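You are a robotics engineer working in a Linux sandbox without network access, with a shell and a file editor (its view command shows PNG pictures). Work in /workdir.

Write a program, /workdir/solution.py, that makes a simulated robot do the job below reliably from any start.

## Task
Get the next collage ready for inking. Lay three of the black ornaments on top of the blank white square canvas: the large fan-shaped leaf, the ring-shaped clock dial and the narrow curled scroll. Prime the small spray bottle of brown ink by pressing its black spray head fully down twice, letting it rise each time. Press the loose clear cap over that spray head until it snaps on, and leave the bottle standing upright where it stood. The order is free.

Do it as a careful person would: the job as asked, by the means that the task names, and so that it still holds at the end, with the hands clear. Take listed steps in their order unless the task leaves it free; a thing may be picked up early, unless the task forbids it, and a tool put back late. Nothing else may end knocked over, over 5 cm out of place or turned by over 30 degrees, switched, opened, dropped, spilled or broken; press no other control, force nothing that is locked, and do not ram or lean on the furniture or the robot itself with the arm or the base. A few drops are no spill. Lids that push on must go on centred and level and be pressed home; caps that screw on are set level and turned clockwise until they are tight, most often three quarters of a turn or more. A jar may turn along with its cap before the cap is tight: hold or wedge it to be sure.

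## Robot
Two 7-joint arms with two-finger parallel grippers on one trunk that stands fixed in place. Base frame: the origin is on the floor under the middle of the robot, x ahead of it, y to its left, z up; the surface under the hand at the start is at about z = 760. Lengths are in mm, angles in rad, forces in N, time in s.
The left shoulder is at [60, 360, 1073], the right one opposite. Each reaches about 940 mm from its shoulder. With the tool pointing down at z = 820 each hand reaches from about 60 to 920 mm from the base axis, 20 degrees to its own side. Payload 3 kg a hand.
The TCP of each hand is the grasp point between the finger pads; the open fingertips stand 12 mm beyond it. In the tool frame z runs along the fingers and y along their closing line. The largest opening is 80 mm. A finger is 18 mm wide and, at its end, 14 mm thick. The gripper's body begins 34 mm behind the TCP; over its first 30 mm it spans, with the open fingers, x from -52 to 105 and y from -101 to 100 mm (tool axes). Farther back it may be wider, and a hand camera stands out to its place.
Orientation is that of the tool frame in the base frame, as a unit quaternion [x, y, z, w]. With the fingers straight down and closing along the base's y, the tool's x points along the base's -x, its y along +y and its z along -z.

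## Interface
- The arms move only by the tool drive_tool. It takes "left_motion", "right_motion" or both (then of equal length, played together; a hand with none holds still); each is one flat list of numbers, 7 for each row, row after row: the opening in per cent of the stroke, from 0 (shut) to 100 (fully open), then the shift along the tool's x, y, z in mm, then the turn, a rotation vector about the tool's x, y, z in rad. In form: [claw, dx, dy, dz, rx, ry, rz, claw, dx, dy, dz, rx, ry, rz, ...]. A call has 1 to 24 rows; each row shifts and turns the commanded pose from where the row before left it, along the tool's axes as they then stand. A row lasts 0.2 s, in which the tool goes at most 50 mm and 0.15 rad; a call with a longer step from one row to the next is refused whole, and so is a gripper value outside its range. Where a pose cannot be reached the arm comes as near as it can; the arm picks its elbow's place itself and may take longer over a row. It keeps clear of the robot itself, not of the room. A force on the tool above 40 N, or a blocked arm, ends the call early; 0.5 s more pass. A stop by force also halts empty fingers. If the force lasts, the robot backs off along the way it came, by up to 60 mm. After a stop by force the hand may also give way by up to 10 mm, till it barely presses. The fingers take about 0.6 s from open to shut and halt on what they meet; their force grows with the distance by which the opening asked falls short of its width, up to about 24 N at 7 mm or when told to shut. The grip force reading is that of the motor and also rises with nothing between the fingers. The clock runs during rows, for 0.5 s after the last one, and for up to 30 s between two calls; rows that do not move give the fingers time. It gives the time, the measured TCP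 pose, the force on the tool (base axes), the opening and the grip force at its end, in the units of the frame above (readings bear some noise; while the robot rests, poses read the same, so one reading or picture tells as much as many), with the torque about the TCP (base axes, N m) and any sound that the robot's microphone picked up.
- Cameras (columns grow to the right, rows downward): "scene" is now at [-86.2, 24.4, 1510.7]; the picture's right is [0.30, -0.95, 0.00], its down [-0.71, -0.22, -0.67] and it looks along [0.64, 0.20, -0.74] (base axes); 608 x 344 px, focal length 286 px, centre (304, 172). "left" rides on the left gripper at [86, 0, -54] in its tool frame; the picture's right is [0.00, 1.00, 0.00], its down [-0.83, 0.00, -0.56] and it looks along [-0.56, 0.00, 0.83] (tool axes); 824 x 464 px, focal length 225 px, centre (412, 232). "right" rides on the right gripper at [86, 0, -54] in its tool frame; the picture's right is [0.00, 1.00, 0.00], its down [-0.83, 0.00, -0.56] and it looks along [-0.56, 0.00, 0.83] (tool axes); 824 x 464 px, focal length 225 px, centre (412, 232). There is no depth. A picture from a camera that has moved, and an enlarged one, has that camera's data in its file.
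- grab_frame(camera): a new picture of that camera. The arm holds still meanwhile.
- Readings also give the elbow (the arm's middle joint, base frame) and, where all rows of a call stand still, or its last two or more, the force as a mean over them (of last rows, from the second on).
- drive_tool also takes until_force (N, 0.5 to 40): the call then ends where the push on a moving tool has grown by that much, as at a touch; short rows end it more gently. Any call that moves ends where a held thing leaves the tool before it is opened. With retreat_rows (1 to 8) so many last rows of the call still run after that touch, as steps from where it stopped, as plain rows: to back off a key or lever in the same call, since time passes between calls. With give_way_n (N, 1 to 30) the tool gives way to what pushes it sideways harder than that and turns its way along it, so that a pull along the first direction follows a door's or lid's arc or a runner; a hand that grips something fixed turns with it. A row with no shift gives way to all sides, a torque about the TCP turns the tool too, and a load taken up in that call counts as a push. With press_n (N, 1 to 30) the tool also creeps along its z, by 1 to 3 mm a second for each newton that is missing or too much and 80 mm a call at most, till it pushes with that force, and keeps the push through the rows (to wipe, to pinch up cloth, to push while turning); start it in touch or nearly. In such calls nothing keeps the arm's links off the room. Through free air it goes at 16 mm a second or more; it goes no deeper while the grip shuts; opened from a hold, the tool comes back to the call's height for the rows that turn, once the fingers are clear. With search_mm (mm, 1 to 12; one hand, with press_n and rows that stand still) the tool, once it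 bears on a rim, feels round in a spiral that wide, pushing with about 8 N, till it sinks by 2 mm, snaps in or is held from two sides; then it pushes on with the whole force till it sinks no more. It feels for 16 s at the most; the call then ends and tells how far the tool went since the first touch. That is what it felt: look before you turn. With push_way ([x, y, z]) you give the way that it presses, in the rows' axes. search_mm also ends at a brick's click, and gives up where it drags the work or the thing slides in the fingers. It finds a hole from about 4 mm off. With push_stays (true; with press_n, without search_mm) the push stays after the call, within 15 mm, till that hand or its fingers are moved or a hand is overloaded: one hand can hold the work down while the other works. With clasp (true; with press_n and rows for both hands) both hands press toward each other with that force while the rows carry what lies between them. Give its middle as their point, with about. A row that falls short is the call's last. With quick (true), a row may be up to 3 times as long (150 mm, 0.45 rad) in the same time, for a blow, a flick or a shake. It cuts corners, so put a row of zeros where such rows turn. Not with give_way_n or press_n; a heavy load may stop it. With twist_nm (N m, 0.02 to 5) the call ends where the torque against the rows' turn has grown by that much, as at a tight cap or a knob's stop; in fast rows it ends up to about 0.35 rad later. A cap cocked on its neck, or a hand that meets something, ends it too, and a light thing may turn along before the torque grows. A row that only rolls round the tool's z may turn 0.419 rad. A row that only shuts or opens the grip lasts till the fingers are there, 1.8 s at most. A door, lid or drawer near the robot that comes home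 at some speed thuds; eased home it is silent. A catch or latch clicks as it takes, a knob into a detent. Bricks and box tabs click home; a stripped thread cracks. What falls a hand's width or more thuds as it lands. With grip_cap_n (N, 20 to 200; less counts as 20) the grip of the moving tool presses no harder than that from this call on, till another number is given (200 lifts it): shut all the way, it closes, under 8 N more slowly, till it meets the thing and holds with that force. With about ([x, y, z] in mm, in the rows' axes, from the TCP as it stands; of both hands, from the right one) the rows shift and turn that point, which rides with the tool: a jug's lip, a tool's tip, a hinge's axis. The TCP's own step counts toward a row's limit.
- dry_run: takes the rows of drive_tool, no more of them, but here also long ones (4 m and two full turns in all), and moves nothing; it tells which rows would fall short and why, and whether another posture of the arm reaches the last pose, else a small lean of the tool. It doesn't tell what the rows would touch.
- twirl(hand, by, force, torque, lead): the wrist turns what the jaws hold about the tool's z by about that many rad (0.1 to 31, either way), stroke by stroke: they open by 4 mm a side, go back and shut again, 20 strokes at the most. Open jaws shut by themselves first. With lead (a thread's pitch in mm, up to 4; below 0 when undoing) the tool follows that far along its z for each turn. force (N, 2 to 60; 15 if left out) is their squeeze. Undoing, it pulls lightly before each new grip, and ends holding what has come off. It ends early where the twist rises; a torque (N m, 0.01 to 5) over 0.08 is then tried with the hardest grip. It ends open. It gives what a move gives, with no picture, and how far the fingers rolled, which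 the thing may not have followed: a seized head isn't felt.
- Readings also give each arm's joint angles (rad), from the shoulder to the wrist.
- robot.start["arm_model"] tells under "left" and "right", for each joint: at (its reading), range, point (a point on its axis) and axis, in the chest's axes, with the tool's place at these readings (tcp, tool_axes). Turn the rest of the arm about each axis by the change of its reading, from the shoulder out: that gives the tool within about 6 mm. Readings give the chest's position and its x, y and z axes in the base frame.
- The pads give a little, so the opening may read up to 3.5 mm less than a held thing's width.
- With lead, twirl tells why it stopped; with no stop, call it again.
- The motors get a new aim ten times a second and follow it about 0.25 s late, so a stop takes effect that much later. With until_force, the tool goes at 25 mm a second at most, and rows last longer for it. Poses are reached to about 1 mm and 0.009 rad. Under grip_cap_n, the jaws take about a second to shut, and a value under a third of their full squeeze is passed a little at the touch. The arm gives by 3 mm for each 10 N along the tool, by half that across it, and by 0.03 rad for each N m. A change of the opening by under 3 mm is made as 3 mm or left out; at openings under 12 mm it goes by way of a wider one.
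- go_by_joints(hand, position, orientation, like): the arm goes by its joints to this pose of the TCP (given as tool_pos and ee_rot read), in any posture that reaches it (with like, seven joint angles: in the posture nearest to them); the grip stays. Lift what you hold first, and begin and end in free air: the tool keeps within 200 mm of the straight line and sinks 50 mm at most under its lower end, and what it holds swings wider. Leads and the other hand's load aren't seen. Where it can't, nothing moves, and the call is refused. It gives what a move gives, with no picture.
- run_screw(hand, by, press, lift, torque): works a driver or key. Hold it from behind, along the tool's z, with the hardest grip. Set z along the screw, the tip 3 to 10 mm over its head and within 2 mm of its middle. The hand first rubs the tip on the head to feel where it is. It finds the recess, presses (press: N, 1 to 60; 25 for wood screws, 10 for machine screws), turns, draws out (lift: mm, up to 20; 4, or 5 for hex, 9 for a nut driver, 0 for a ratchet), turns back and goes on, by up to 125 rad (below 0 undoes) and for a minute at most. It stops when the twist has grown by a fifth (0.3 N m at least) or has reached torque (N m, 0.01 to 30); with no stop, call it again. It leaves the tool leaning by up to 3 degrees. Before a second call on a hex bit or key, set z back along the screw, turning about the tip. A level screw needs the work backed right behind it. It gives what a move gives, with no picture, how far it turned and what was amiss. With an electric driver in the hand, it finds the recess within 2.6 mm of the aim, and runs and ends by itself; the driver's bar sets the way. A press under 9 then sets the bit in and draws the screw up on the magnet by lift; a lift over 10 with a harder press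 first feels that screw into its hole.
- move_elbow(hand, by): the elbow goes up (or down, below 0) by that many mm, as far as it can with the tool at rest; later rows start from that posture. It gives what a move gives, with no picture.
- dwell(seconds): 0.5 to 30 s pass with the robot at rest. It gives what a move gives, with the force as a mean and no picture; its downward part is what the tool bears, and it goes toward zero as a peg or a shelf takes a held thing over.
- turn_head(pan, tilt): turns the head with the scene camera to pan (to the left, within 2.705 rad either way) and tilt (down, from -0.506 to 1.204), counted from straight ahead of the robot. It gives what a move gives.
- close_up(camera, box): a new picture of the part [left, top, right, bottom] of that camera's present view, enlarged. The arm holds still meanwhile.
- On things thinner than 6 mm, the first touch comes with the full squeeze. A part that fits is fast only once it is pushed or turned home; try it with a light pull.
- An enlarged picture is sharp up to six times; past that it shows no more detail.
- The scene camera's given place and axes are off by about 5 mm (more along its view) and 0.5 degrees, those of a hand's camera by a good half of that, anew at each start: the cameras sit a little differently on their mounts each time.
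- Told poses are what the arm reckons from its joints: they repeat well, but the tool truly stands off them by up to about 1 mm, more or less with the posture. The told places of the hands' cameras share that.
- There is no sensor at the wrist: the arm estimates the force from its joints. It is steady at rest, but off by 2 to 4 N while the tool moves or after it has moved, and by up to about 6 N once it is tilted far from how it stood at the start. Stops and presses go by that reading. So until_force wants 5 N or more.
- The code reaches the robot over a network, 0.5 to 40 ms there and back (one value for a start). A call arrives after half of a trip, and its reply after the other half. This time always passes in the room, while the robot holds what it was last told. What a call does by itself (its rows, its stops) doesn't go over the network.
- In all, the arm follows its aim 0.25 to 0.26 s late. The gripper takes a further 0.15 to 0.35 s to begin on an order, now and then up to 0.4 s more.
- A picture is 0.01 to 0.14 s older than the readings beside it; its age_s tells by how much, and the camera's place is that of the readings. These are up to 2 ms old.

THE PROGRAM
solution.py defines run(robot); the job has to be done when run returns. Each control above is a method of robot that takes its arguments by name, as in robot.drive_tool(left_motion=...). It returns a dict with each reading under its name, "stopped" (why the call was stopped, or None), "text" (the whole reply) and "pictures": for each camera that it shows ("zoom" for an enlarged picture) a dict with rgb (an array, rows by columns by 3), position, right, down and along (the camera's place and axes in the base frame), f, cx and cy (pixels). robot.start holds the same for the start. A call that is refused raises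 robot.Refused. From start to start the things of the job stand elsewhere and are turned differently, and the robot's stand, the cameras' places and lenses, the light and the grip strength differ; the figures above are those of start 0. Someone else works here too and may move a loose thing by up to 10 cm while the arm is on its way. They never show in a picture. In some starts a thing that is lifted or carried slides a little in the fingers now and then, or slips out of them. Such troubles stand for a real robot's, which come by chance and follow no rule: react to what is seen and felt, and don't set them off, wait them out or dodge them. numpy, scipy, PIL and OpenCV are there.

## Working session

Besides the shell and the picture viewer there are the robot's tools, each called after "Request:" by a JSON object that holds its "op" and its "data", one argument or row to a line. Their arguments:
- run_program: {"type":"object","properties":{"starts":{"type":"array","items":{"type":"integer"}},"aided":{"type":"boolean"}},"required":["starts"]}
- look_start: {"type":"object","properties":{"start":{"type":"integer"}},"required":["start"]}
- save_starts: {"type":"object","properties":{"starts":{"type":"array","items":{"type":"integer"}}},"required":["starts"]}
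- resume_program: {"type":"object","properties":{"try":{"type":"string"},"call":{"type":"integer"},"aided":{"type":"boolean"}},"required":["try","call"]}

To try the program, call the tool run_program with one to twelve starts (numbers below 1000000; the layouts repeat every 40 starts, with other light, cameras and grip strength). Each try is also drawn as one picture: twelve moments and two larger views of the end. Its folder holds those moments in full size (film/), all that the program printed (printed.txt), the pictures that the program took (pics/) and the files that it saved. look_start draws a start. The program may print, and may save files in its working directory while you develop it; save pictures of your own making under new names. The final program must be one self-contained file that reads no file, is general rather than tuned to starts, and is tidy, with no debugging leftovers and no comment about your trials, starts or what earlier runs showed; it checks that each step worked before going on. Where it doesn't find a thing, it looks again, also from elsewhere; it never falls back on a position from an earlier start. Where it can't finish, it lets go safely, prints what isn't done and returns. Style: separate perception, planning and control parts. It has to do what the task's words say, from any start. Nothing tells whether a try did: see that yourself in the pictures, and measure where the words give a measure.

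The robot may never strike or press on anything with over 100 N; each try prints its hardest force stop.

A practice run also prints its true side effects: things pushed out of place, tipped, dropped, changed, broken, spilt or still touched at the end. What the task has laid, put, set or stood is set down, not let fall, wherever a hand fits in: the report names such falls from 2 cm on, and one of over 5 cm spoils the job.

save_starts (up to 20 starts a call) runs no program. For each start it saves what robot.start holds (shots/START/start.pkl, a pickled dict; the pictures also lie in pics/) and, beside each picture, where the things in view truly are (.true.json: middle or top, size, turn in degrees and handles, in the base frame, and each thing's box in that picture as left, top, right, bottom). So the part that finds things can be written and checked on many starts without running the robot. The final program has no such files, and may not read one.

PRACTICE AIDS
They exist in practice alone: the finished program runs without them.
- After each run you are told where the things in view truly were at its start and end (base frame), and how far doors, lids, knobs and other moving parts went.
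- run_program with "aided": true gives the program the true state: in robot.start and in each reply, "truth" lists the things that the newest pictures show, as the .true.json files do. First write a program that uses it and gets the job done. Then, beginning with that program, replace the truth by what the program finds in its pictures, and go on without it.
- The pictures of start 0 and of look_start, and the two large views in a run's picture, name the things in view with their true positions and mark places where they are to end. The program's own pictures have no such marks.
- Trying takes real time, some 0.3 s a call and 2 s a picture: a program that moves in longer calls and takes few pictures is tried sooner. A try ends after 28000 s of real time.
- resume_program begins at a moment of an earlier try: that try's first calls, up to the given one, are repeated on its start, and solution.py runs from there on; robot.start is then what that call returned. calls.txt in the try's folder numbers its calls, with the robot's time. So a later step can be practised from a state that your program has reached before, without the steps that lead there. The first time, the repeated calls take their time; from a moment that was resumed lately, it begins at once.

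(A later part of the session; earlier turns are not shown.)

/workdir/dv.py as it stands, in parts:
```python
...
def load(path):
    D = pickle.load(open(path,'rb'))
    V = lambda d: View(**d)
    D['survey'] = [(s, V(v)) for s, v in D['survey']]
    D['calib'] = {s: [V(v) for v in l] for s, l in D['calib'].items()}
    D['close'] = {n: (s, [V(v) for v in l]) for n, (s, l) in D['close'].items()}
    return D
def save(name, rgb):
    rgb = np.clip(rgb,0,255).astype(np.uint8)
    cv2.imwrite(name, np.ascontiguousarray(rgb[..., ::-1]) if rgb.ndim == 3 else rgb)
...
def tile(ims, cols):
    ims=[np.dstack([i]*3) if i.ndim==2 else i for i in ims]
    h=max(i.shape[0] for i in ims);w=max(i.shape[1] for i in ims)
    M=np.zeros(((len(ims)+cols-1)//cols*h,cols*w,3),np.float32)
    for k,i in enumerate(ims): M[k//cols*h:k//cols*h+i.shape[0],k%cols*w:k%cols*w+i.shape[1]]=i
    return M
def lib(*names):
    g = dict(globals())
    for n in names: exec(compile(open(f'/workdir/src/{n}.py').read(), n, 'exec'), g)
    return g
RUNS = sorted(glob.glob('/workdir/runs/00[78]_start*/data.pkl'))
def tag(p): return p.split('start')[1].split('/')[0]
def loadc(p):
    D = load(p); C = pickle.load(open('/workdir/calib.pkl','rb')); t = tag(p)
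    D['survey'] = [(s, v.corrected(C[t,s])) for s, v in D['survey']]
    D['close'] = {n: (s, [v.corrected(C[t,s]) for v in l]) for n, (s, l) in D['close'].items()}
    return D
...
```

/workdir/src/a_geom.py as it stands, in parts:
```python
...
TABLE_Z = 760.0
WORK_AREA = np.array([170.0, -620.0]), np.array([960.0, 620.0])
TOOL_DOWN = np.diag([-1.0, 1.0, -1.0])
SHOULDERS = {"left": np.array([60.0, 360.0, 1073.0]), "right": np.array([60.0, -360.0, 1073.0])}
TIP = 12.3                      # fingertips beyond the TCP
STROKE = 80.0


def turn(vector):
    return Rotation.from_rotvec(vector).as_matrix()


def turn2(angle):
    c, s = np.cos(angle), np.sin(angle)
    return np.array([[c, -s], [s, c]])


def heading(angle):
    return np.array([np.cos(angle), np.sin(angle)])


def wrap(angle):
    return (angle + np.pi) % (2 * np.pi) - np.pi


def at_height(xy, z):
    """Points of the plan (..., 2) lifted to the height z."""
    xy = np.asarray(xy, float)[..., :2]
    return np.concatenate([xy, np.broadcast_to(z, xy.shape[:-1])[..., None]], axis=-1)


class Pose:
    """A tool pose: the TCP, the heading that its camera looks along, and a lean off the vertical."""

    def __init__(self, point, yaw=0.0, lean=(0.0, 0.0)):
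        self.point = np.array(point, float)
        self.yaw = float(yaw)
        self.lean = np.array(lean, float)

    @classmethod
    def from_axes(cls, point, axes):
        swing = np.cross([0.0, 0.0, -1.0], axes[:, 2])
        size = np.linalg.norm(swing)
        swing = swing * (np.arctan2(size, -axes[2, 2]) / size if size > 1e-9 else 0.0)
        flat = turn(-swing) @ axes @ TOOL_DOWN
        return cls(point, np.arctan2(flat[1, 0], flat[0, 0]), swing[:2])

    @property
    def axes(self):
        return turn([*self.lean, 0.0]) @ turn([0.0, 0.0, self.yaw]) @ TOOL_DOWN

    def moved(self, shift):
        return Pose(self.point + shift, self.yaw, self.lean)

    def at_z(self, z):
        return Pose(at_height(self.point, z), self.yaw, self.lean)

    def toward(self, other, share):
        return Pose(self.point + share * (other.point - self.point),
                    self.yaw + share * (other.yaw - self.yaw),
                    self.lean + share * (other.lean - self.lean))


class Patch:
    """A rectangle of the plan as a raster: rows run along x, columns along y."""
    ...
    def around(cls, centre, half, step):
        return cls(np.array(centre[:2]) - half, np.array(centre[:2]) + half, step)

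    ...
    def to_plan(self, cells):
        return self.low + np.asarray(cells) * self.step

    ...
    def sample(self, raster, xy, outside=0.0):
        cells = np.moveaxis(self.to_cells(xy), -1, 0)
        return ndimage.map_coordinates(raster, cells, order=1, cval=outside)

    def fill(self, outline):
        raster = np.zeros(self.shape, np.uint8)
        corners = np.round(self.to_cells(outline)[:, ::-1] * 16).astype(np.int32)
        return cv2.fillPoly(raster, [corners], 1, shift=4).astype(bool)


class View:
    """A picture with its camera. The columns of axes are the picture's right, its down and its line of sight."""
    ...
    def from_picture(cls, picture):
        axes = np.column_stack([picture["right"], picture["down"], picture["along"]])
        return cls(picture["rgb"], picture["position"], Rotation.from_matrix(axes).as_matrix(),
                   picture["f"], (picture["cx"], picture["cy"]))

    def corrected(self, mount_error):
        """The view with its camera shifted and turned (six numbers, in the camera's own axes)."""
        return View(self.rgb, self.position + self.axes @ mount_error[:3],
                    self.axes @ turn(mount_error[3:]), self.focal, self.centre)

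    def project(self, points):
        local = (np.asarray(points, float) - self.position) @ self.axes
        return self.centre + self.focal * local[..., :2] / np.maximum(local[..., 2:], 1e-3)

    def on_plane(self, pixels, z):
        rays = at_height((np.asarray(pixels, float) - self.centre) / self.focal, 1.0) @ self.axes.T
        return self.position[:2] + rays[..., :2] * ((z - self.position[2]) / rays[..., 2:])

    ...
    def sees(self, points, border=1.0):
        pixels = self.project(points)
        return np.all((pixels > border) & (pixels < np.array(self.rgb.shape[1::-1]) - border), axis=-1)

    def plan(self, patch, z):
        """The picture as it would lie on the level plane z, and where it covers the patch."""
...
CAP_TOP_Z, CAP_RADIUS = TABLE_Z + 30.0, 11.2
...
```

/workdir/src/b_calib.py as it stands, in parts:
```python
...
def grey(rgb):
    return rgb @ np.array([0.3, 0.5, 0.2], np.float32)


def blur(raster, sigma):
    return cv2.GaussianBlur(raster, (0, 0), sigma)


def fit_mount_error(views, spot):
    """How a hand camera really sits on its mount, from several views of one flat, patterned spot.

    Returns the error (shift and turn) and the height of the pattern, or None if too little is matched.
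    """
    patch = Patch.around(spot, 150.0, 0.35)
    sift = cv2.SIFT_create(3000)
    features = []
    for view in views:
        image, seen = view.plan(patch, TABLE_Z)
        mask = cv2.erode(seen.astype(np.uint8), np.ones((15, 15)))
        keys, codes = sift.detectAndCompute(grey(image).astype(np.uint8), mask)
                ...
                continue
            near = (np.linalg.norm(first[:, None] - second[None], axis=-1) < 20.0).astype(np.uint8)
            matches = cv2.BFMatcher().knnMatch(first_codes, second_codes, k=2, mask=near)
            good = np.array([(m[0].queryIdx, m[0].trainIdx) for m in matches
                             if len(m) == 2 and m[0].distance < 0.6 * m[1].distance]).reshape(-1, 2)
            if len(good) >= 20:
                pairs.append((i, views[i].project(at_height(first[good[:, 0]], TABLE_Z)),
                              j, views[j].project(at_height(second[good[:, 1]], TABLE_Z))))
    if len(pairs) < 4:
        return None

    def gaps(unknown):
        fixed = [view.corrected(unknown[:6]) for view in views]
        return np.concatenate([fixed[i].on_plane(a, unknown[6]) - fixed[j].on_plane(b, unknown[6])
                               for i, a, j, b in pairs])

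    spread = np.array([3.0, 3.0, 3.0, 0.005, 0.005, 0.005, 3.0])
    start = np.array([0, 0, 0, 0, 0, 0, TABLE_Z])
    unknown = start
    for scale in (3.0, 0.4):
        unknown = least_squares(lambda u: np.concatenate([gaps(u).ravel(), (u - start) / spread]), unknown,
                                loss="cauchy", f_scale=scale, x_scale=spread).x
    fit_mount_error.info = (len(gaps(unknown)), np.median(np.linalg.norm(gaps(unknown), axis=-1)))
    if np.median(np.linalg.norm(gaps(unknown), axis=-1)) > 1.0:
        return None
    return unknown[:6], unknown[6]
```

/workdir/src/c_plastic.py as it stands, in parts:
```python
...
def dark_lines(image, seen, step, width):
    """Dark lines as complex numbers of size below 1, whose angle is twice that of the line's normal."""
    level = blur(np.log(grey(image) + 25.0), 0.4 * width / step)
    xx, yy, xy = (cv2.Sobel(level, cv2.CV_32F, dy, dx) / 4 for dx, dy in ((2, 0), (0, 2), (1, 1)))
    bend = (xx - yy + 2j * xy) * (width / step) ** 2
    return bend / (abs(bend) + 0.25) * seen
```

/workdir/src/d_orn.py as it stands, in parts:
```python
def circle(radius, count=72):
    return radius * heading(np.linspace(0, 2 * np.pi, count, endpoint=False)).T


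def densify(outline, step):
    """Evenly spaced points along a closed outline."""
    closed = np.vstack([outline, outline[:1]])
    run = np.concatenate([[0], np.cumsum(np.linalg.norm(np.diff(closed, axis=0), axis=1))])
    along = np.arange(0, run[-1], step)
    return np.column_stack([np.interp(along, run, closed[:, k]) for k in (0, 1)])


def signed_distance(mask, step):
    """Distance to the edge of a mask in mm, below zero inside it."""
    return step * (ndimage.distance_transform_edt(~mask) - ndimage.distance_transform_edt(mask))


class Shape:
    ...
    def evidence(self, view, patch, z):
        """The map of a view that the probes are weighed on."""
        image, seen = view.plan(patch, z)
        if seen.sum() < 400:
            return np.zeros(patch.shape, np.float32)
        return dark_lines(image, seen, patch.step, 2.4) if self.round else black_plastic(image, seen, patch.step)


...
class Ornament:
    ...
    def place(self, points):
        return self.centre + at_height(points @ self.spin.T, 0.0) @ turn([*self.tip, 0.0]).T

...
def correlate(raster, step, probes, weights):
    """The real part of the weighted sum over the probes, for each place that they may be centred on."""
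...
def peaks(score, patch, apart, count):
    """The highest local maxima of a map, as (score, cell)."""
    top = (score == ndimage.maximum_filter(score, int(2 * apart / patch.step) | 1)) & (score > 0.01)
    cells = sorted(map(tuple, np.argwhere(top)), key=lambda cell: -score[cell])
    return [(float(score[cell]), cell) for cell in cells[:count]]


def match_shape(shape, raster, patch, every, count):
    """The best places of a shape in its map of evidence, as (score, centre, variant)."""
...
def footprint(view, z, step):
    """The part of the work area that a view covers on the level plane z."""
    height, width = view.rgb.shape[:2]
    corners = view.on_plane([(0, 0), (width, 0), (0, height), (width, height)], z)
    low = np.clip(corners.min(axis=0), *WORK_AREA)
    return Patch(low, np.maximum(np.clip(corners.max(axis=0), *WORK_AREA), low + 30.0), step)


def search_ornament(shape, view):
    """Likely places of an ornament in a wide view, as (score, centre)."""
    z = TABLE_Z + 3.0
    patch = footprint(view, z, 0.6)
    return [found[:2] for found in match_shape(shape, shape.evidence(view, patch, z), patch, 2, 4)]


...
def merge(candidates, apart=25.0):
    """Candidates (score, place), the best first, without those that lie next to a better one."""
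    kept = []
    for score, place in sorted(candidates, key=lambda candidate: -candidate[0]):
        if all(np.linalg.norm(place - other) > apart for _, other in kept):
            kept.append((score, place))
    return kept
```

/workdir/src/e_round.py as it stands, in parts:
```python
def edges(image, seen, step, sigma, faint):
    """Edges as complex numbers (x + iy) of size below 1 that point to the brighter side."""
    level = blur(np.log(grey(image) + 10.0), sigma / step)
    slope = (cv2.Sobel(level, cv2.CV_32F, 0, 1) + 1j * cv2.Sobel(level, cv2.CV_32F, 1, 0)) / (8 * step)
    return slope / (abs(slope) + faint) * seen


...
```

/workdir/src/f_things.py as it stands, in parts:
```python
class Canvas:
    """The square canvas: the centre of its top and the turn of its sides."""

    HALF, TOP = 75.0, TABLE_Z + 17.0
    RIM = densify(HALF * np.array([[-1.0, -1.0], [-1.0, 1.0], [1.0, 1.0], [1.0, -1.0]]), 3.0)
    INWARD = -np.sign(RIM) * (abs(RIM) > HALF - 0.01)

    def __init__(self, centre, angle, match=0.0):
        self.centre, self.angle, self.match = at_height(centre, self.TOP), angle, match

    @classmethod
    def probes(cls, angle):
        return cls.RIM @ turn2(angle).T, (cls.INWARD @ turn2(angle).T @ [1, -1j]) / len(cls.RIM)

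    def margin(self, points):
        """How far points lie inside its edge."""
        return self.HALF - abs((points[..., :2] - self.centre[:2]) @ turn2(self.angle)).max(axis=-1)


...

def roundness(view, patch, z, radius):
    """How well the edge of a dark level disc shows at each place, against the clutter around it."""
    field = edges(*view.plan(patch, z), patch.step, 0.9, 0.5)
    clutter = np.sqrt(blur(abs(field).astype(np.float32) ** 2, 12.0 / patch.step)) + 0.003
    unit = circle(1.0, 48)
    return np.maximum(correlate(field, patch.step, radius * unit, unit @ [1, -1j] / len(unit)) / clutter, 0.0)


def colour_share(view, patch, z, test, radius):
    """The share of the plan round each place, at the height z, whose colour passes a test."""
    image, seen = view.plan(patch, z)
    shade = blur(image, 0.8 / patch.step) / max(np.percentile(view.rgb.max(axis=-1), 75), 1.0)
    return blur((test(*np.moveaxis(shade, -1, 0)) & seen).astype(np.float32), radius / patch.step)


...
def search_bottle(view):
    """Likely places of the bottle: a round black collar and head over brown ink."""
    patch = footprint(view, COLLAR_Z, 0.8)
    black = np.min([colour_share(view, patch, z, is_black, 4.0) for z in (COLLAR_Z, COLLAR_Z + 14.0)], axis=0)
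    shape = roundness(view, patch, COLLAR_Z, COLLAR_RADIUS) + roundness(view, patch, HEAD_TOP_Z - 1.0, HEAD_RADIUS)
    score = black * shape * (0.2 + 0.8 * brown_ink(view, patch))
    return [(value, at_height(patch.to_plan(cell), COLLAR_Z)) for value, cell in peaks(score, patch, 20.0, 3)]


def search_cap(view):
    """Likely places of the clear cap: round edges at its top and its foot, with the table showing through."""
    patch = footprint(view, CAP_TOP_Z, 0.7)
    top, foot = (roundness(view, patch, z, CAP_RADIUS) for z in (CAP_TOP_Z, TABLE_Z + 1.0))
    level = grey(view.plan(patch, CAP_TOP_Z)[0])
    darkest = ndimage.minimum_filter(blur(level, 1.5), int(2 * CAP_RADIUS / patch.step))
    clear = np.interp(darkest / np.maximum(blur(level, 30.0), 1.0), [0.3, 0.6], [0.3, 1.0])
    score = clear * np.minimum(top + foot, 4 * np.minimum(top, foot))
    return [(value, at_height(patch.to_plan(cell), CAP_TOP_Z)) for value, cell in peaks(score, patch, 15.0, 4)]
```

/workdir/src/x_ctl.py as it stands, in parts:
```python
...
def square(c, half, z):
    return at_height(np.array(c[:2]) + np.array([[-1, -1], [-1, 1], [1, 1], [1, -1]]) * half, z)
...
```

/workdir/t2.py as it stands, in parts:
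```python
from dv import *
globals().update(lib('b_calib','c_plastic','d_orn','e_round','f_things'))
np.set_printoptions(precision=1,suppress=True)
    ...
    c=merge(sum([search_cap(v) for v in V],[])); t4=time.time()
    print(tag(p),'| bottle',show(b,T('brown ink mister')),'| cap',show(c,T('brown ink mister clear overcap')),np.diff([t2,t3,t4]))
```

```bash
cd /workdir && cat > t1.py <<'EOF'
from dv import *
globals().update(lib('b_calib','c_plastic','d_orn','e_round','f_things'))
np.set_printoptions(precision=1,suppress=True)
ims=[]
for p in (RUNS[0],RUNS[4],RUNS[7]):
    D=loadc(p); V=[v for s,v in D['survey']]; c=np.array(D['truth']['brown ink mister clear overcap']['centre'])
    cs=sorted([(s,x,v) for v in V for s,x in search_cap(v)],key=lambda c:-c[0])
    tr=[(0,at_height(c,790),v) for v in V if v.sees(at_height(c,775))][:2]
    for s,x,v in tr+cs[:8-len(tr)]:
        px=v.project(x); im=cv2.getRectSubPix(v.rgb,(90,90),tuple(map(float,px)))
        im=cv2.resize(im,None,fx=1.8,fy=1.8,interpolation=cv2.INTER_CUBIC); cv2.putText(im,f'{s:.2f} {x[0]:.0f},{x[1]:.0f}',(2,14),0,0.5,(255,255,0),1); cv2.circle(im,(81,81),2,(255,0,0),-1); ims.append(im)
save('v/a.png',tile(ims,8))
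EOF
python t1.py
```

```text
(no output)
```

View /workdir/v/a.png

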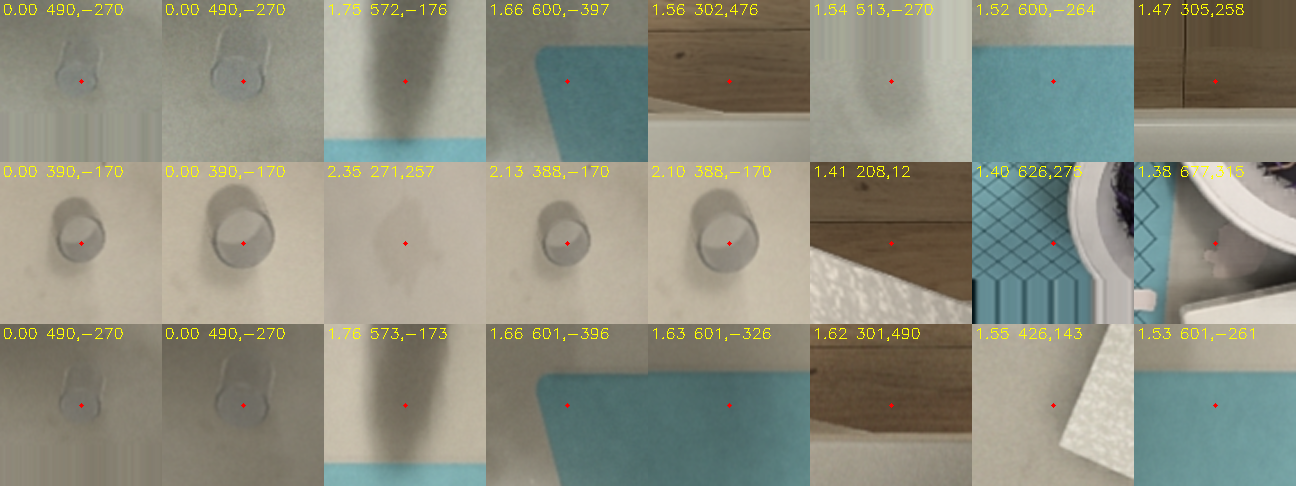

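```bash
cd /workdir && python - <<'EOF'
s=open('src/f_things.py').read()
s=s.replace('''    """How well the edge of a dark level disc shows at each place, against the clutter around it."""''','''    """How well each quarter of the edge of a dark level disc shows at each place, against the clutter there."""''')
s=s.replace('''    unit = circle(1.0, 48)
    return np.maximum(correlate(field, patch.step, radius * unit, unit @ [1, -1j] / len(unit)) / clutter, 0.0)
''','''    return np.array([correlate(field, patch.step, radius * arc, arc @ [1, -1j] / len(arc)) / clutter
                     for arc in np.split(np.roll(circle(1.0, 48), 6, axis=0), 4)])
''')
s=s.replace("score = black * shape * (0.2","score = black * shape.mean(axis=0) * (0.2")
s=s.replace('''    top, foot = (roundness(view, patch, z, CAP_RADIUS) for z in (CAP_TOP_Z, TABLE_Z + 1.0))
''','''    shape = roundness(view, patch, CAP_TOP_Z, CAP_RADIUS) + roundness(view, patch, TABLE_Z + 1.0, CAP_RADIUS)
''')
s=s.replace("score = clear * np.minimum(top + foot, 4 * np.minimum(top, foot))","score = clear * np.minimum(shape.mean(axis=0), 2 * shape.min(axis=0))")
open('src/f_things.py','w').write(s)
EOF
python t2.py
```

```text
9 | bottle 0.71*2 0.38 0.36 0.34 | cap 1.27 1.26 1.17 1.17 [4.6 4.5]
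0 | bottle 2.57*1 0.47 0.45 0.43 | cap 1.90 1.57*1 1.40 1.36 [4.1 4.2]
11 | bottle 2.20*2 0.43 0.42 0.40 | cap 1.21 1.18*12 1.17 1.08 [4.2 4.3]
12 | bottle 2.55*3 0.47 0.45 0.41 | cap 2.04*2 1.48 1.43 1.31 [4.2 4.3]
2 | bottle 2.65*2 0.52 0.45 0.43 | cap 2.35 1.62*1 1.32 1.28 [4.2 4.3]
44 | bottle 2.55*1 0.51 0.45 0.41 | cap 2.39 1.42*1 1.36 1.33 [4.3 4.4]
5 | bottle 2.55*2 0.55 0.44 0.40 | cap 2.14 1.64*2 1.38 1.37 [4.1 4.4]
56 | bottle 2.40*2 0.35 0.35 0.34 | cap 1.37 1.28 1.25 1.24 [4.2 4.3]
7 | bottle 2.56*2 0.52 0.46 0.42 | cap 2.08*2 1.92 1.42 1.32 [4.2 4.3]
```

```bash
cd /workdir && cat > t1.py <<'EOF'
from dv import *
globals().update(lib('b_calib','c_plastic','d_orn','e_round','f_things'))
def feats(view):
    patch = footprint(view, CAP_TOP_Z, 0.7)
    e = (roundness(view, patch, CAP_TOP_Z, CAP_RADIUS) + roundness(view, patch, TABLE_Z + 1.0, CAP_RADIUS)).mean(0)
    image, seen = view.plan(patch, CAP_TOP_Z)
    level = grey(image)
    darkest = ndimage.minimum_filter(blur(level, 1.5), int(2 * CAP_RADIUS / patch.step))
    clear = np.interp(darkest / np.maximum(blur(level, 30.0), 1.0), [0.3, 0.6], [0.3, 1.0])
    f = dark_lines(image, seen, patch.step, 2.2)
    cl = np.sqrt(blur(abs(f).astype(np.float32)**2, 12/patch.step)) + 0.01
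    u = circle(1.0, 48)
    r = correlate(f, patch.step, 10.6*u, (u @ [1,-1j])**2/48) / cl
    r = np.maximum(r,0); e=np.maximum(e,0)
    return patch, [e*clear, r, r*clear, np.sqrt(e*r)*clear, (e+2*r)*clear]
def show(cs,c): 
    t=[s for s,x in cs if np.linalg.norm(x-c[:2])<8]; f=[s for s,x in cs if np.linalg.norm(x-c[:2])>=8]
    return f"{t[0] if t else 0:.2f} vs {f[0]:.2f} {f[2]:.2f}"
for p in RUNS:
    D=loadc(p); V=[v for s,v in D['survey']]; c=np.array(D['truth']['brown ink mister clear overcap']['centre'])
    F=[feats(v) for v in V]
    print(tag(p),' | '.join(show(merge([(s,pa.to_plan(cell)) for pa,fs in F for s,cell in peaks(fs[k],pa,15,5)]),c) for k in range(5)))
EOF
python t1.py
```

```text
9 0.00 vs 1.75 1.56 | 1.21 vs 1.32 1.16 | 1.21 vs 0.91 0.86 | 1.21 vs 1.07 0.89 | 3.64 vs 3.04 2.57
0 2.12 vs 1.90 1.43 | 1.81 vs 1.58 1.29 | 1.81 vs 1.58 0.79 | 1.96 vs 1.04 0.80 | 5.75 vs 3.85 2.42
11 2.31 vs 1.39 1.25 | 1.83 vs 1.28 1.22 | 1.83 vs 1.24 0.82 | 2.06 vs 1.07 0.95 | 5.97 vs 3.41 2.68
12 2.04 vs 1.50 1.48 | 1.72 vs 1.41 1.32 | 1.72 vs 1.41 0.90 | 1.87 vs 1.23 0.91 | 5.48 vs 3.82 2.59
2 2.13 vs 2.35 1.40 | 1.79 vs 1.56 1.25 | 1.79 vs 1.56 0.85 | 1.95 vs 1.10 0.82 | 5.71 vs 3.76 2.44
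44 2.20 vs 2.39 1.46 | 1.85 vs 1.59 1.25 | 1.85 vs 1.59 0.88 | 2.00 vs 1.07 0.95 | 5.85 vs 3.88 2.84
5 2.20 vs 2.16 1.41 | 1.94 vs 1.60 1.24 | 1.94 vs 1.60 0.80 | 2.06 vs 1.00 0.90 | 6.08 vs 3.72 2.66
56 0.00 vs 1.76 1.63 | 1.25 vs 1.25 1.18 | 1.25 vs 0.88 0.80 | 1.28 vs 1.08 0.93 | 3.82 vs 3.06 2.65
7 2.08 vs 1.92 1.39 | 1.75 vs 1.53 1.27 | 1.75 vs 1.53 0.87 | 1.90 vs 1.12 0.85 | 5.57 vs 3.63 2.40
```

```bash
cd /workdir && mkdir -p p && python - <<'EOF'
g=open('src/a_geom.py').read()
g=g[:g.index("\n\nCOLLAR_Z, COLLAR_RADIUS")]
g='''"""Lays three ornaments on the canvas, primes the brown spray bottle and snaps its cap on."""

from collections import namedtuple
from functools import partial

'''+g
g=g.replace('''TOOL_DOWN = np.diag([-1.0, 1.0, -1.0])
''','''CLEAR_Z = TABLE_Z + 170.0                           # with the TCP this high, the hand passes over everything

COLLAR_Z, COLLAR_RADIUS = TABLE_Z + 76.0, 13.2      # the widest black part of the bottle
SPIGOT_Z, SPIGOT_LENGTH = TABLE_Z + 88.0, 7.0       # the part that the cap slides onto
HEAD_Z, HEAD_RADIUS, HEAD_TRAVEL = TABLE_Z + 104.0, 7.2, 5.0
BOTTLE_RADIUS = 15.0
CAP_HEIGHT, CAP_RADIUS = 31.0, 11.2
CAP_TOP_Z = TABLE_Z + CAP_HEIGHT - 1.0

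TOOL_DOWN = np.diag([-1.0, 1.0, -1.0])
''')
g=g.replace('''TIP = 12.3                      # fingertips beyond the TCP
STROKE = 80.0
''','''TIP, PAD, FINGER = 12.3, 18.0, 14.0                 # a finger's length beyond the TCP, its width and thickness
STROKE = 80.0
''')
g=g.replace('''    @property
    def axes(self):''','''    @classmethod
    def pitched(cls, point, yaw, pitch):
        """A pose that leans about the closing line of the fingers."""
        return cls(point, yaw, pitch * heading(yaw + np.pi / 2))

    @property
    def axes(self):''')
g=g.replace('''class Pose:''','''def square(centre, half):
    return at_height(centre[:2] + half * np.array([[-1.0, -1.0], [-1.0, 1.0], [1.0, 1.0], [1.0, -1.0]]), centre[2])


class Pose:''')
g=g.replace('''    def at_z(self, z):''','''    def raised(self, by):
        return self.moved([0.0, 0.0, by])

    def at_z(self, z):''')
open('p/1_geom.py','w').write(g)

c=open('src/b_calib.py').read()
a=c.index("    if len(pairs) < 4:")
c=c[:a]+'''    if len(pairs) < 4:
        return None

    def gaps(error):
        fixed = [view.corrected(error) for view in views]
        return np.concatenate([fixed[i].on_plane(a, spot[2]) - fixed[j].on_plane(b, spot[2]) for i, a, j, b in pairs])

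    spread = np.array([3.0, 3.0, 3.0, 0.005, 0.005, 0.005])
    error = np.zeros(6)
    for scale in (3.0, 0.4):
        error = least_squares(lambda guess: np.concatenate([gaps(guess).ravel(), guess / spread]), error,
                              loss="cauchy", f_scale=scale, x_scale=spread).x
    log('calib', error, len(gaps(error)), np.median(np.linalg.norm(gaps(error), axis=-1)))  #DEV
    return error if np.median(np.linalg.norm(gaps(error), axis=-1)) < 1.0 else None
'''
c=c.replace("Returns the error (shift and turn) and the height of the pattern, or None if too little is matched.","Returns its shift and turn, or None if too little is matched.")
f=open('src/f_things.py').read().replace("HEAD_TOP_Z","HEAD_Z")
a=f.index("def search_cap")
f=f[:a]+'''def search_cap(view):
    """Likely places of the clear cap: round edges and a thin dark rim, with the table showing through."""
    patch = footprint(view, CAP_TOP_Z, 0.7)
    image, seen = view.plan(patch, CAP_TOP_Z)
    shape = roundness(view, patch, CAP_TOP_Z, CAP_RADIUS) + roundness(view, patch, TABLE_Z + 1.0, CAP_RADIUS)
    rim = against_clutter(dark_lines(image, seen, patch.step, 2.2), patch, CAP_RADIUS - 0.6, 2, 0.01)
    level = grey(image)
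    darkest = ndimage.minimum_filter(blur(level, 1.5), int(2 * CAP_RADIUS / patch.step))
    clear = np.interp(darkest / np.maximum(blur(level, 30.0), 1.0), [0.3, 0.6], [0.3, 1.0])
    return [(score, at_height(patch.to_plan(cell), CAP_TOP_Z))
            for score, cell in peaks(clear * np.sqrt(shape * rim), patch, 15.0, 3)]
'''
a=f.index("def roundness"); b=f.index("def colour_share")
f=f[:a]+'''def against_clutter(field, patch, radius, order, floor):
    """How well a field of edges (order 1) or lines (order 2) follows a circle, against the clutter around it."""
    clutter = np.sqrt(blur(abs(field).astype(np.float32) ** 2, 12.0 / patch.step)) + floor
    unit = circle(1.0, 48)
    return np.maximum(correlate(field, patch.step, radius * unit, (unit @ [1, -1j]) ** order / len(unit)), 0) / clutter


def roundness(view, patch, z, radius):
    """How well the edge of a dark level disc shows at each place."""
    return against_clutter(edges(*view.plan(patch, z), patch.step, 0.9, 0.5), patch, radius, 1, 0.003)


'''+f[b:]
f=f.replace("shape.mean(axis=0)","shape")
f=f.replace("RIM = densify(HALF * np.array([[-1.0, -1.0], [-1.0, 1.0], [1.0, 1.0], [1.0, -1.0]]), 3.0)","RIM = densify(square(np.zeros(3), HALF)[:, :2], 3.0)")
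d=open('src/d_orn.py').read()
d=d.replace("    return [found[:2] for found in match_shape(shape, shape.evidence(view, patch, z), patch, 2, 4)]","    return [(score, at_height(centre, z))\n            for score, centre, _ in match_shape(shape, shape.evidence(view, patch, z), patch, 2, 4)]")
open('p/2_perc.py','w').write(c+open('src/c_plastic.py').read()+d+open('src/e_round.py').read()+f)
EOF
cat > p/3_plan.py <<'EOF'


# ======================================================================
# Planning
# ======================================================================

Grip = namedtuple("Grip", "middle angle width cost")
Pick = namedtuple("Pick", "side pose pitch width opening rim")

YAWS = np.radians(np.arange(0, 360, 10))
PITCHES = (0.0, -0.12, 0.12, -0.24, 0.24)


def shortfall(room, wanted, least):
    """A cost that is 0 with all the room that is wanted, grows to 1, and is forbidding under the least."""
    return np.clip((wanted - room) / (wanted - least), 0, None) + 20.0 * (room < least)


def azimuth(side, points):
    away = np.asarray(points) - SHOULDERS[side]
    return np.arctan2(away[..., 1], away[..., 0])


def middle_yaw(side, points):
    """The heading of a hand at these points that has its last joint in the middle of its range."""
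    return azimuth(side, points) + (-np.pi / 4 if side == "left" else np.pi / 4)


def wound(side, pose):
    """The pose with its heading counted the way round that the wrist can turn."""
    middle = middle_yaw(side, pose.point)
    return Pose(pose.point, middle + wrap(pose.yaw - middle), pose.lean)


def reach(side, pose, points=None):
    """The room to spare, in mm, when an arm takes this pose, or its orientation at the given points."""
    points = pose.point if points is None else points
    along = pose.axes[:, 2]
    arm = points - 207.0 * along - SHOULDERS[side]
    height = arm @ along
    radius = np.linalg.norm(arm - np.multiply.outer(height, along), axis=-1) - 88.0
    stretched = 719.0 - np.hypot(radius, height)
    folded = np.minimum(np.hypot(radius, np.maximum(arm[..., 2], 0.0)) - 190.0, radius - 120.0)
    twisted = 150.0 * (2.65 - abs(wrap(pose.yaw - middle_yaw(side, points))))
    return np.min([stretched, folded, twisted], axis=0)


def bottle_gap(bottle, pose, points=None):
    """The gap between the bottle and the hand in this pose, or in its orientation at the given points."""
    points = pose.point if points is None else points
    if bottle is None:
        return np.full(points.shape[:-1], np.inf)
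    axis = at_height(np.tile(bottle[:2], (7, 1)), np.linspace(TABLE_Z, HEAD_Z, 7))
    local = (axis - points[..., None, :]) @ pose.axes
    boxes = (([-52, -101, -300], [105, 101, -34]), ([-35, -66, -34], [35, 66, TIP]))
    return np.min([np.linalg.norm(local - np.clip(local, low, high), axis=-1).min(axis=-1)
                   for low, high in boxes], axis=0) - BOTTLE_RADIUS


def tip_depth(pitch):
    """How far the lowest corner of the fingers lies under the TCP."""
    return TIP * np.cos(pitch) + PAD / 2 * abs(np.sin(pitch))


def finger_prints(width, opening):
    """Points of the plan that the fingers sweep between these openings, ahead and to the left of the TCP."""
    across = np.linspace(width / 2 + 1.0, opening / 2 + FINGER, 6)
    return np.array([(ahead, side * left) for ahead in np.linspace(-PAD / 2, PAD / 2, 5)
                     for left in across for side in (-1, 1)])


def pinch(rim, angle, offset):
    """Where flat pads meet an outline from both sides, and by how much their contacts miss each other."""
    local = rim @ turn2(angle)
    strip = local[abs(local[:, 0] - offset) <= PAD / 2]
    low, high = strip[:, 1].min(), strip[:, 1].max()
    one, other = strip[strip[:, 1] < low + 0.7, 0], strip[strip[:, 1] > high - 0.7, 0]
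    return low, high, max(one.min() - other.max(), other.min() - one.max(), 0.0)


def grips_of(shape):
    """For each direction, the pinch of a shape that is the least upset by a small error."""
    hull = densify(cv2.convexHull(shape.rim.astype(np.float32))[:, 0], 1.0)
    grips = []
    for angle in np.radians(np.arange(0, 180, 5)):
        options = []
        for offset in np.arange(-10.0, 11.0, 2.0):
            low, high, _ = pinch(shape.rim, angle, offset)
            near = np.array([pinch(rim, angle, offset + error) for rim in (shape.rim, hull) for error in (-3, 3)])
            cost = (abs(near[:, :2] - [low, high]).max() / 1.5 + 8 * near[:, 2].mean() / (high - low)
                    + abs(offset) / 10 + (high - low) / 25)
            options.append(Grip(turn2(angle) @ [offset, (low + high) / 2], angle, high - low, cost))
        grips.append(min(options, key=lambda grip: grip.cost))
    best = min(grip.cost for grip in grips)
    return [grip._replace(cost=grip.cost - best) for grip in grips
            if grip.width < STROKE - 11.0 and grip.cost < best + 3.0]


class Floor:
    """The free room in the plan round a place, between the ornaments that lie there."""

    def __init__(self, centre, ornaments):
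        self.patch = Patch.around(centre, 160.0, 1.0)
        taken = np.zeros(self.patch.shape, bool)
        taken[0, 0] = True
        for ornament in ornaments:
            taken |= self.patch.fill(cv2.convexHull(ornament.rim[:, :2].astype(np.float32))[:, 0])
        self.distance = signed_distance(taken, self.patch.step)

    def gap(self, points):
        return self.patch.sample(self.distance, points, outside=100.0).min(axis=-1)


def plan_place(pick, canvas, others, bottle, spacing=3.0):
    """The cost and pose of the best place on the canvas for a held ornament, as far into a corner as is safe."""
    floor = Floor(canvas.centre, others)
    steps = np.arange(-51.0, 52.0, spacing)
    slots = np.stack(np.meshgrid(steps, steps), axis=-1).reshape(-1, 2)
    points = at_height(canvas.centre[:2] + slots @ turn2(canvas.angle).T, Canvas.TOP + tip_depth(pick.pitch))
    fingers = finger_prints(pick.width, pick.width + 8.0)
    options = []
    for yaw in YAWS:
        pose = Pose.pitched(np.zeros(3), yaw, pick.pitch)
        rim = points[:, None, :2] + pick.rim[::5] @ turn2(yaw).T
        margin = canvas.margin(rim).min(axis=-1)
        inside = margin > 2.0
        if not inside.any():
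            continue
        here, rim = points[inside], rim[inside]
        cost = (2 * shortfall(margin[inside], 9.0, 3.0) + 2 * shortfall(floor.gap(rim), 8.0, 2.0)
                + shortfall(floor.gap(here[:, None, :2] + fingers @ turn2(yaw).T), 6.0, 1.5)
                + 2 * shortfall(reach(pick.side, pose, here), 35.0, 3.0)
                + 2 * shortfall(bottle_gap(bottle, pose, here), 30.0, 5.0)
                + 1.0 - np.linalg.norm(rim.mean(axis=1) - canvas.centre[:2], axis=-1) / 50.0
                + 0.03 * abs(wrap(yaw - pick.pose.yaw)))
        options.append((cost.min(), pose.moved(here[cost.argmin()])))
    return min(options, key=lambda option: option[0])


def plan_pick(ornament, canvas, others, bottle, failed, at_work):
    """The cost and the choice of arm, grip and lean that best carry an ornament to the canvas.

    Grips like those in failed are avoided, and the arm that is at work is preferred.
    """
    floor = Floor(ornament.centre, others)
    groups = {}
    for grip in grips_of(ornament.shape):
        middle = ornament.place(grip.middle[None])[0]
        ahead = ornament.spin @ heading(grip.angle)
        opening = min(grip.width + 16.0, STROKE)
        for yaw in np.arctan2(ahead[1], ahead[0]) + np.array([0.0, np.pi]):
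            fingers = middle[:2] + finger_prints(grip.width, opening) @ turn2(yaw).T
            cost = (grip.cost + 2 * shortfall(floor.gap(fingers), 8.0, 0.5)
                    + 12.0 * max(abs(ornament.tip @ heading(yaw)) - 0.05, 0.0)
                    + sum(2.0 for other in failed if abs(np.sin(yaw - other.pose.yaw)) < 0.3))
            rim = (ornament.rim[:, :2] - middle[:2]) @ turn2(yaw)
            for pitch in PITCHES:
                pose = Pose.pitched(middle, yaw, pitch).raised(tip_depth(pitch) - ornament.shape.thickness / 2)
                for side in SHOULDERS:
                    total = (cost + 7.0 * abs(pitch) + 2 * shortfall(reach(side, pose), 35.0, 3.0)
                             + 2 * shortfall(bottle_gap(bottle, pose), 30.0, 5.0) + 0.3 * (side != at_work)
                             + 0.03 * abs(wrap(yaw - middle_yaw(side, middle))))
                    pick = Pick(side, pose, pitch, grip.width, opening, rim)
                    groups.setdefault((side, pitch), []).append((total, pick))
    best = (np.inf, None)
    for cost, pick in sorted((min(group, key=lambda o: o[0]) for group in groups.values()), key=lambda o: o[0]):
        if cost < best[0]:
            best = min(best, (cost + plan_place(pick, canvas, others, bottle, 6.0)[0], pick), key=lambda o: o[0])
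    return best


def plan_cap_pick(side, cap, bottle):
    """The pose that grips the standing cap near its top with the hand clear of the bottle."""
    def cost(option):
        pose, pitch = option
        return (4.0 * abs(pitch) + shortfall(reach(side, pose), 40.0, 5.0)
                + shortfall(reach(side, pose, at_height(bottle, SPIGOT_Z + 20.0)), 40.0, 5.0)
                + 2 * shortfall(bottle_gap(bottle, pose), 35.0, 2.0))

    poses = [(Pose.pitched(at_height(cap, TABLE_Z + CAP_HEIGHT - 6.0), yaw, pitch), pitch)
             for yaw in YAWS for pitch in (0.0, -0.2, -0.4, -0.6)]
    return min(poses, key=cost)[0]


def plan_route(side, start, goal):
    """Poses from start to goal that swing round the shoulder, and so never come too near it."""
    goal = wound(side, goal)
    angles = azimuth(side, [start.point, goal.point])
    radii = np.linalg.norm((np.array([start.point, goal.point]) - SHOULDERS[side])[:, :2], axis=1)
    length = np.hypot(radii.max() * (angles[1] - angles[0]), radii[1] - radii[0])
    count = int(max(length / 43.0, abs(goal.yaw - start.yaw) / 0.135)) + 1
    route = []
    for share in np.arange(1, count + 1) / count:
        pose = start.toward(goal, share)
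        pose.point[:2] = SHOULDERS[side][:2] + radii @ [1 - share, share] * heading(angles @ [1 - share, share])
        route.append(pose)
    return route


def plan_carry_height(side, start, goal, bottle):
    """A low height to carry an ornament at, or the clear height where the way leads past the bottle."""
    low = max(TABLE_Z + 70.0, start.point[2] + 25.0)
    route = plan_route(side, start.at_z(low), goal.at_z(low))
    return low if min(bottle_gap(bottle, pose) for pose in route) > 25.0 else CLEAR_Z - 20.0
EOF
python - <<'EOF'
import sys; sys.path.insert(0,'/workdir')
from dv import *
import json
j=json.load(open('/workdir/start0/pics/000_scene.json'))
v=View.from_picture({**j,'rgb':None})
for b,t in (((331,104),(323,24)),((414,117),(421,36))):
    xy=v.on_plane(b,760); zs=np.arange(760,1200); px=v.project(at_height(np.tile(xy,(len(zs),1)),zs.astype(float)))
    print(xy, zs[np.argmin(np.linalg.norm(px-t,axis=1))])
EOF
```

```text
[1001.52499757  235.87068489] 1100
[1014.02399003 -128.69312543] 1078
```

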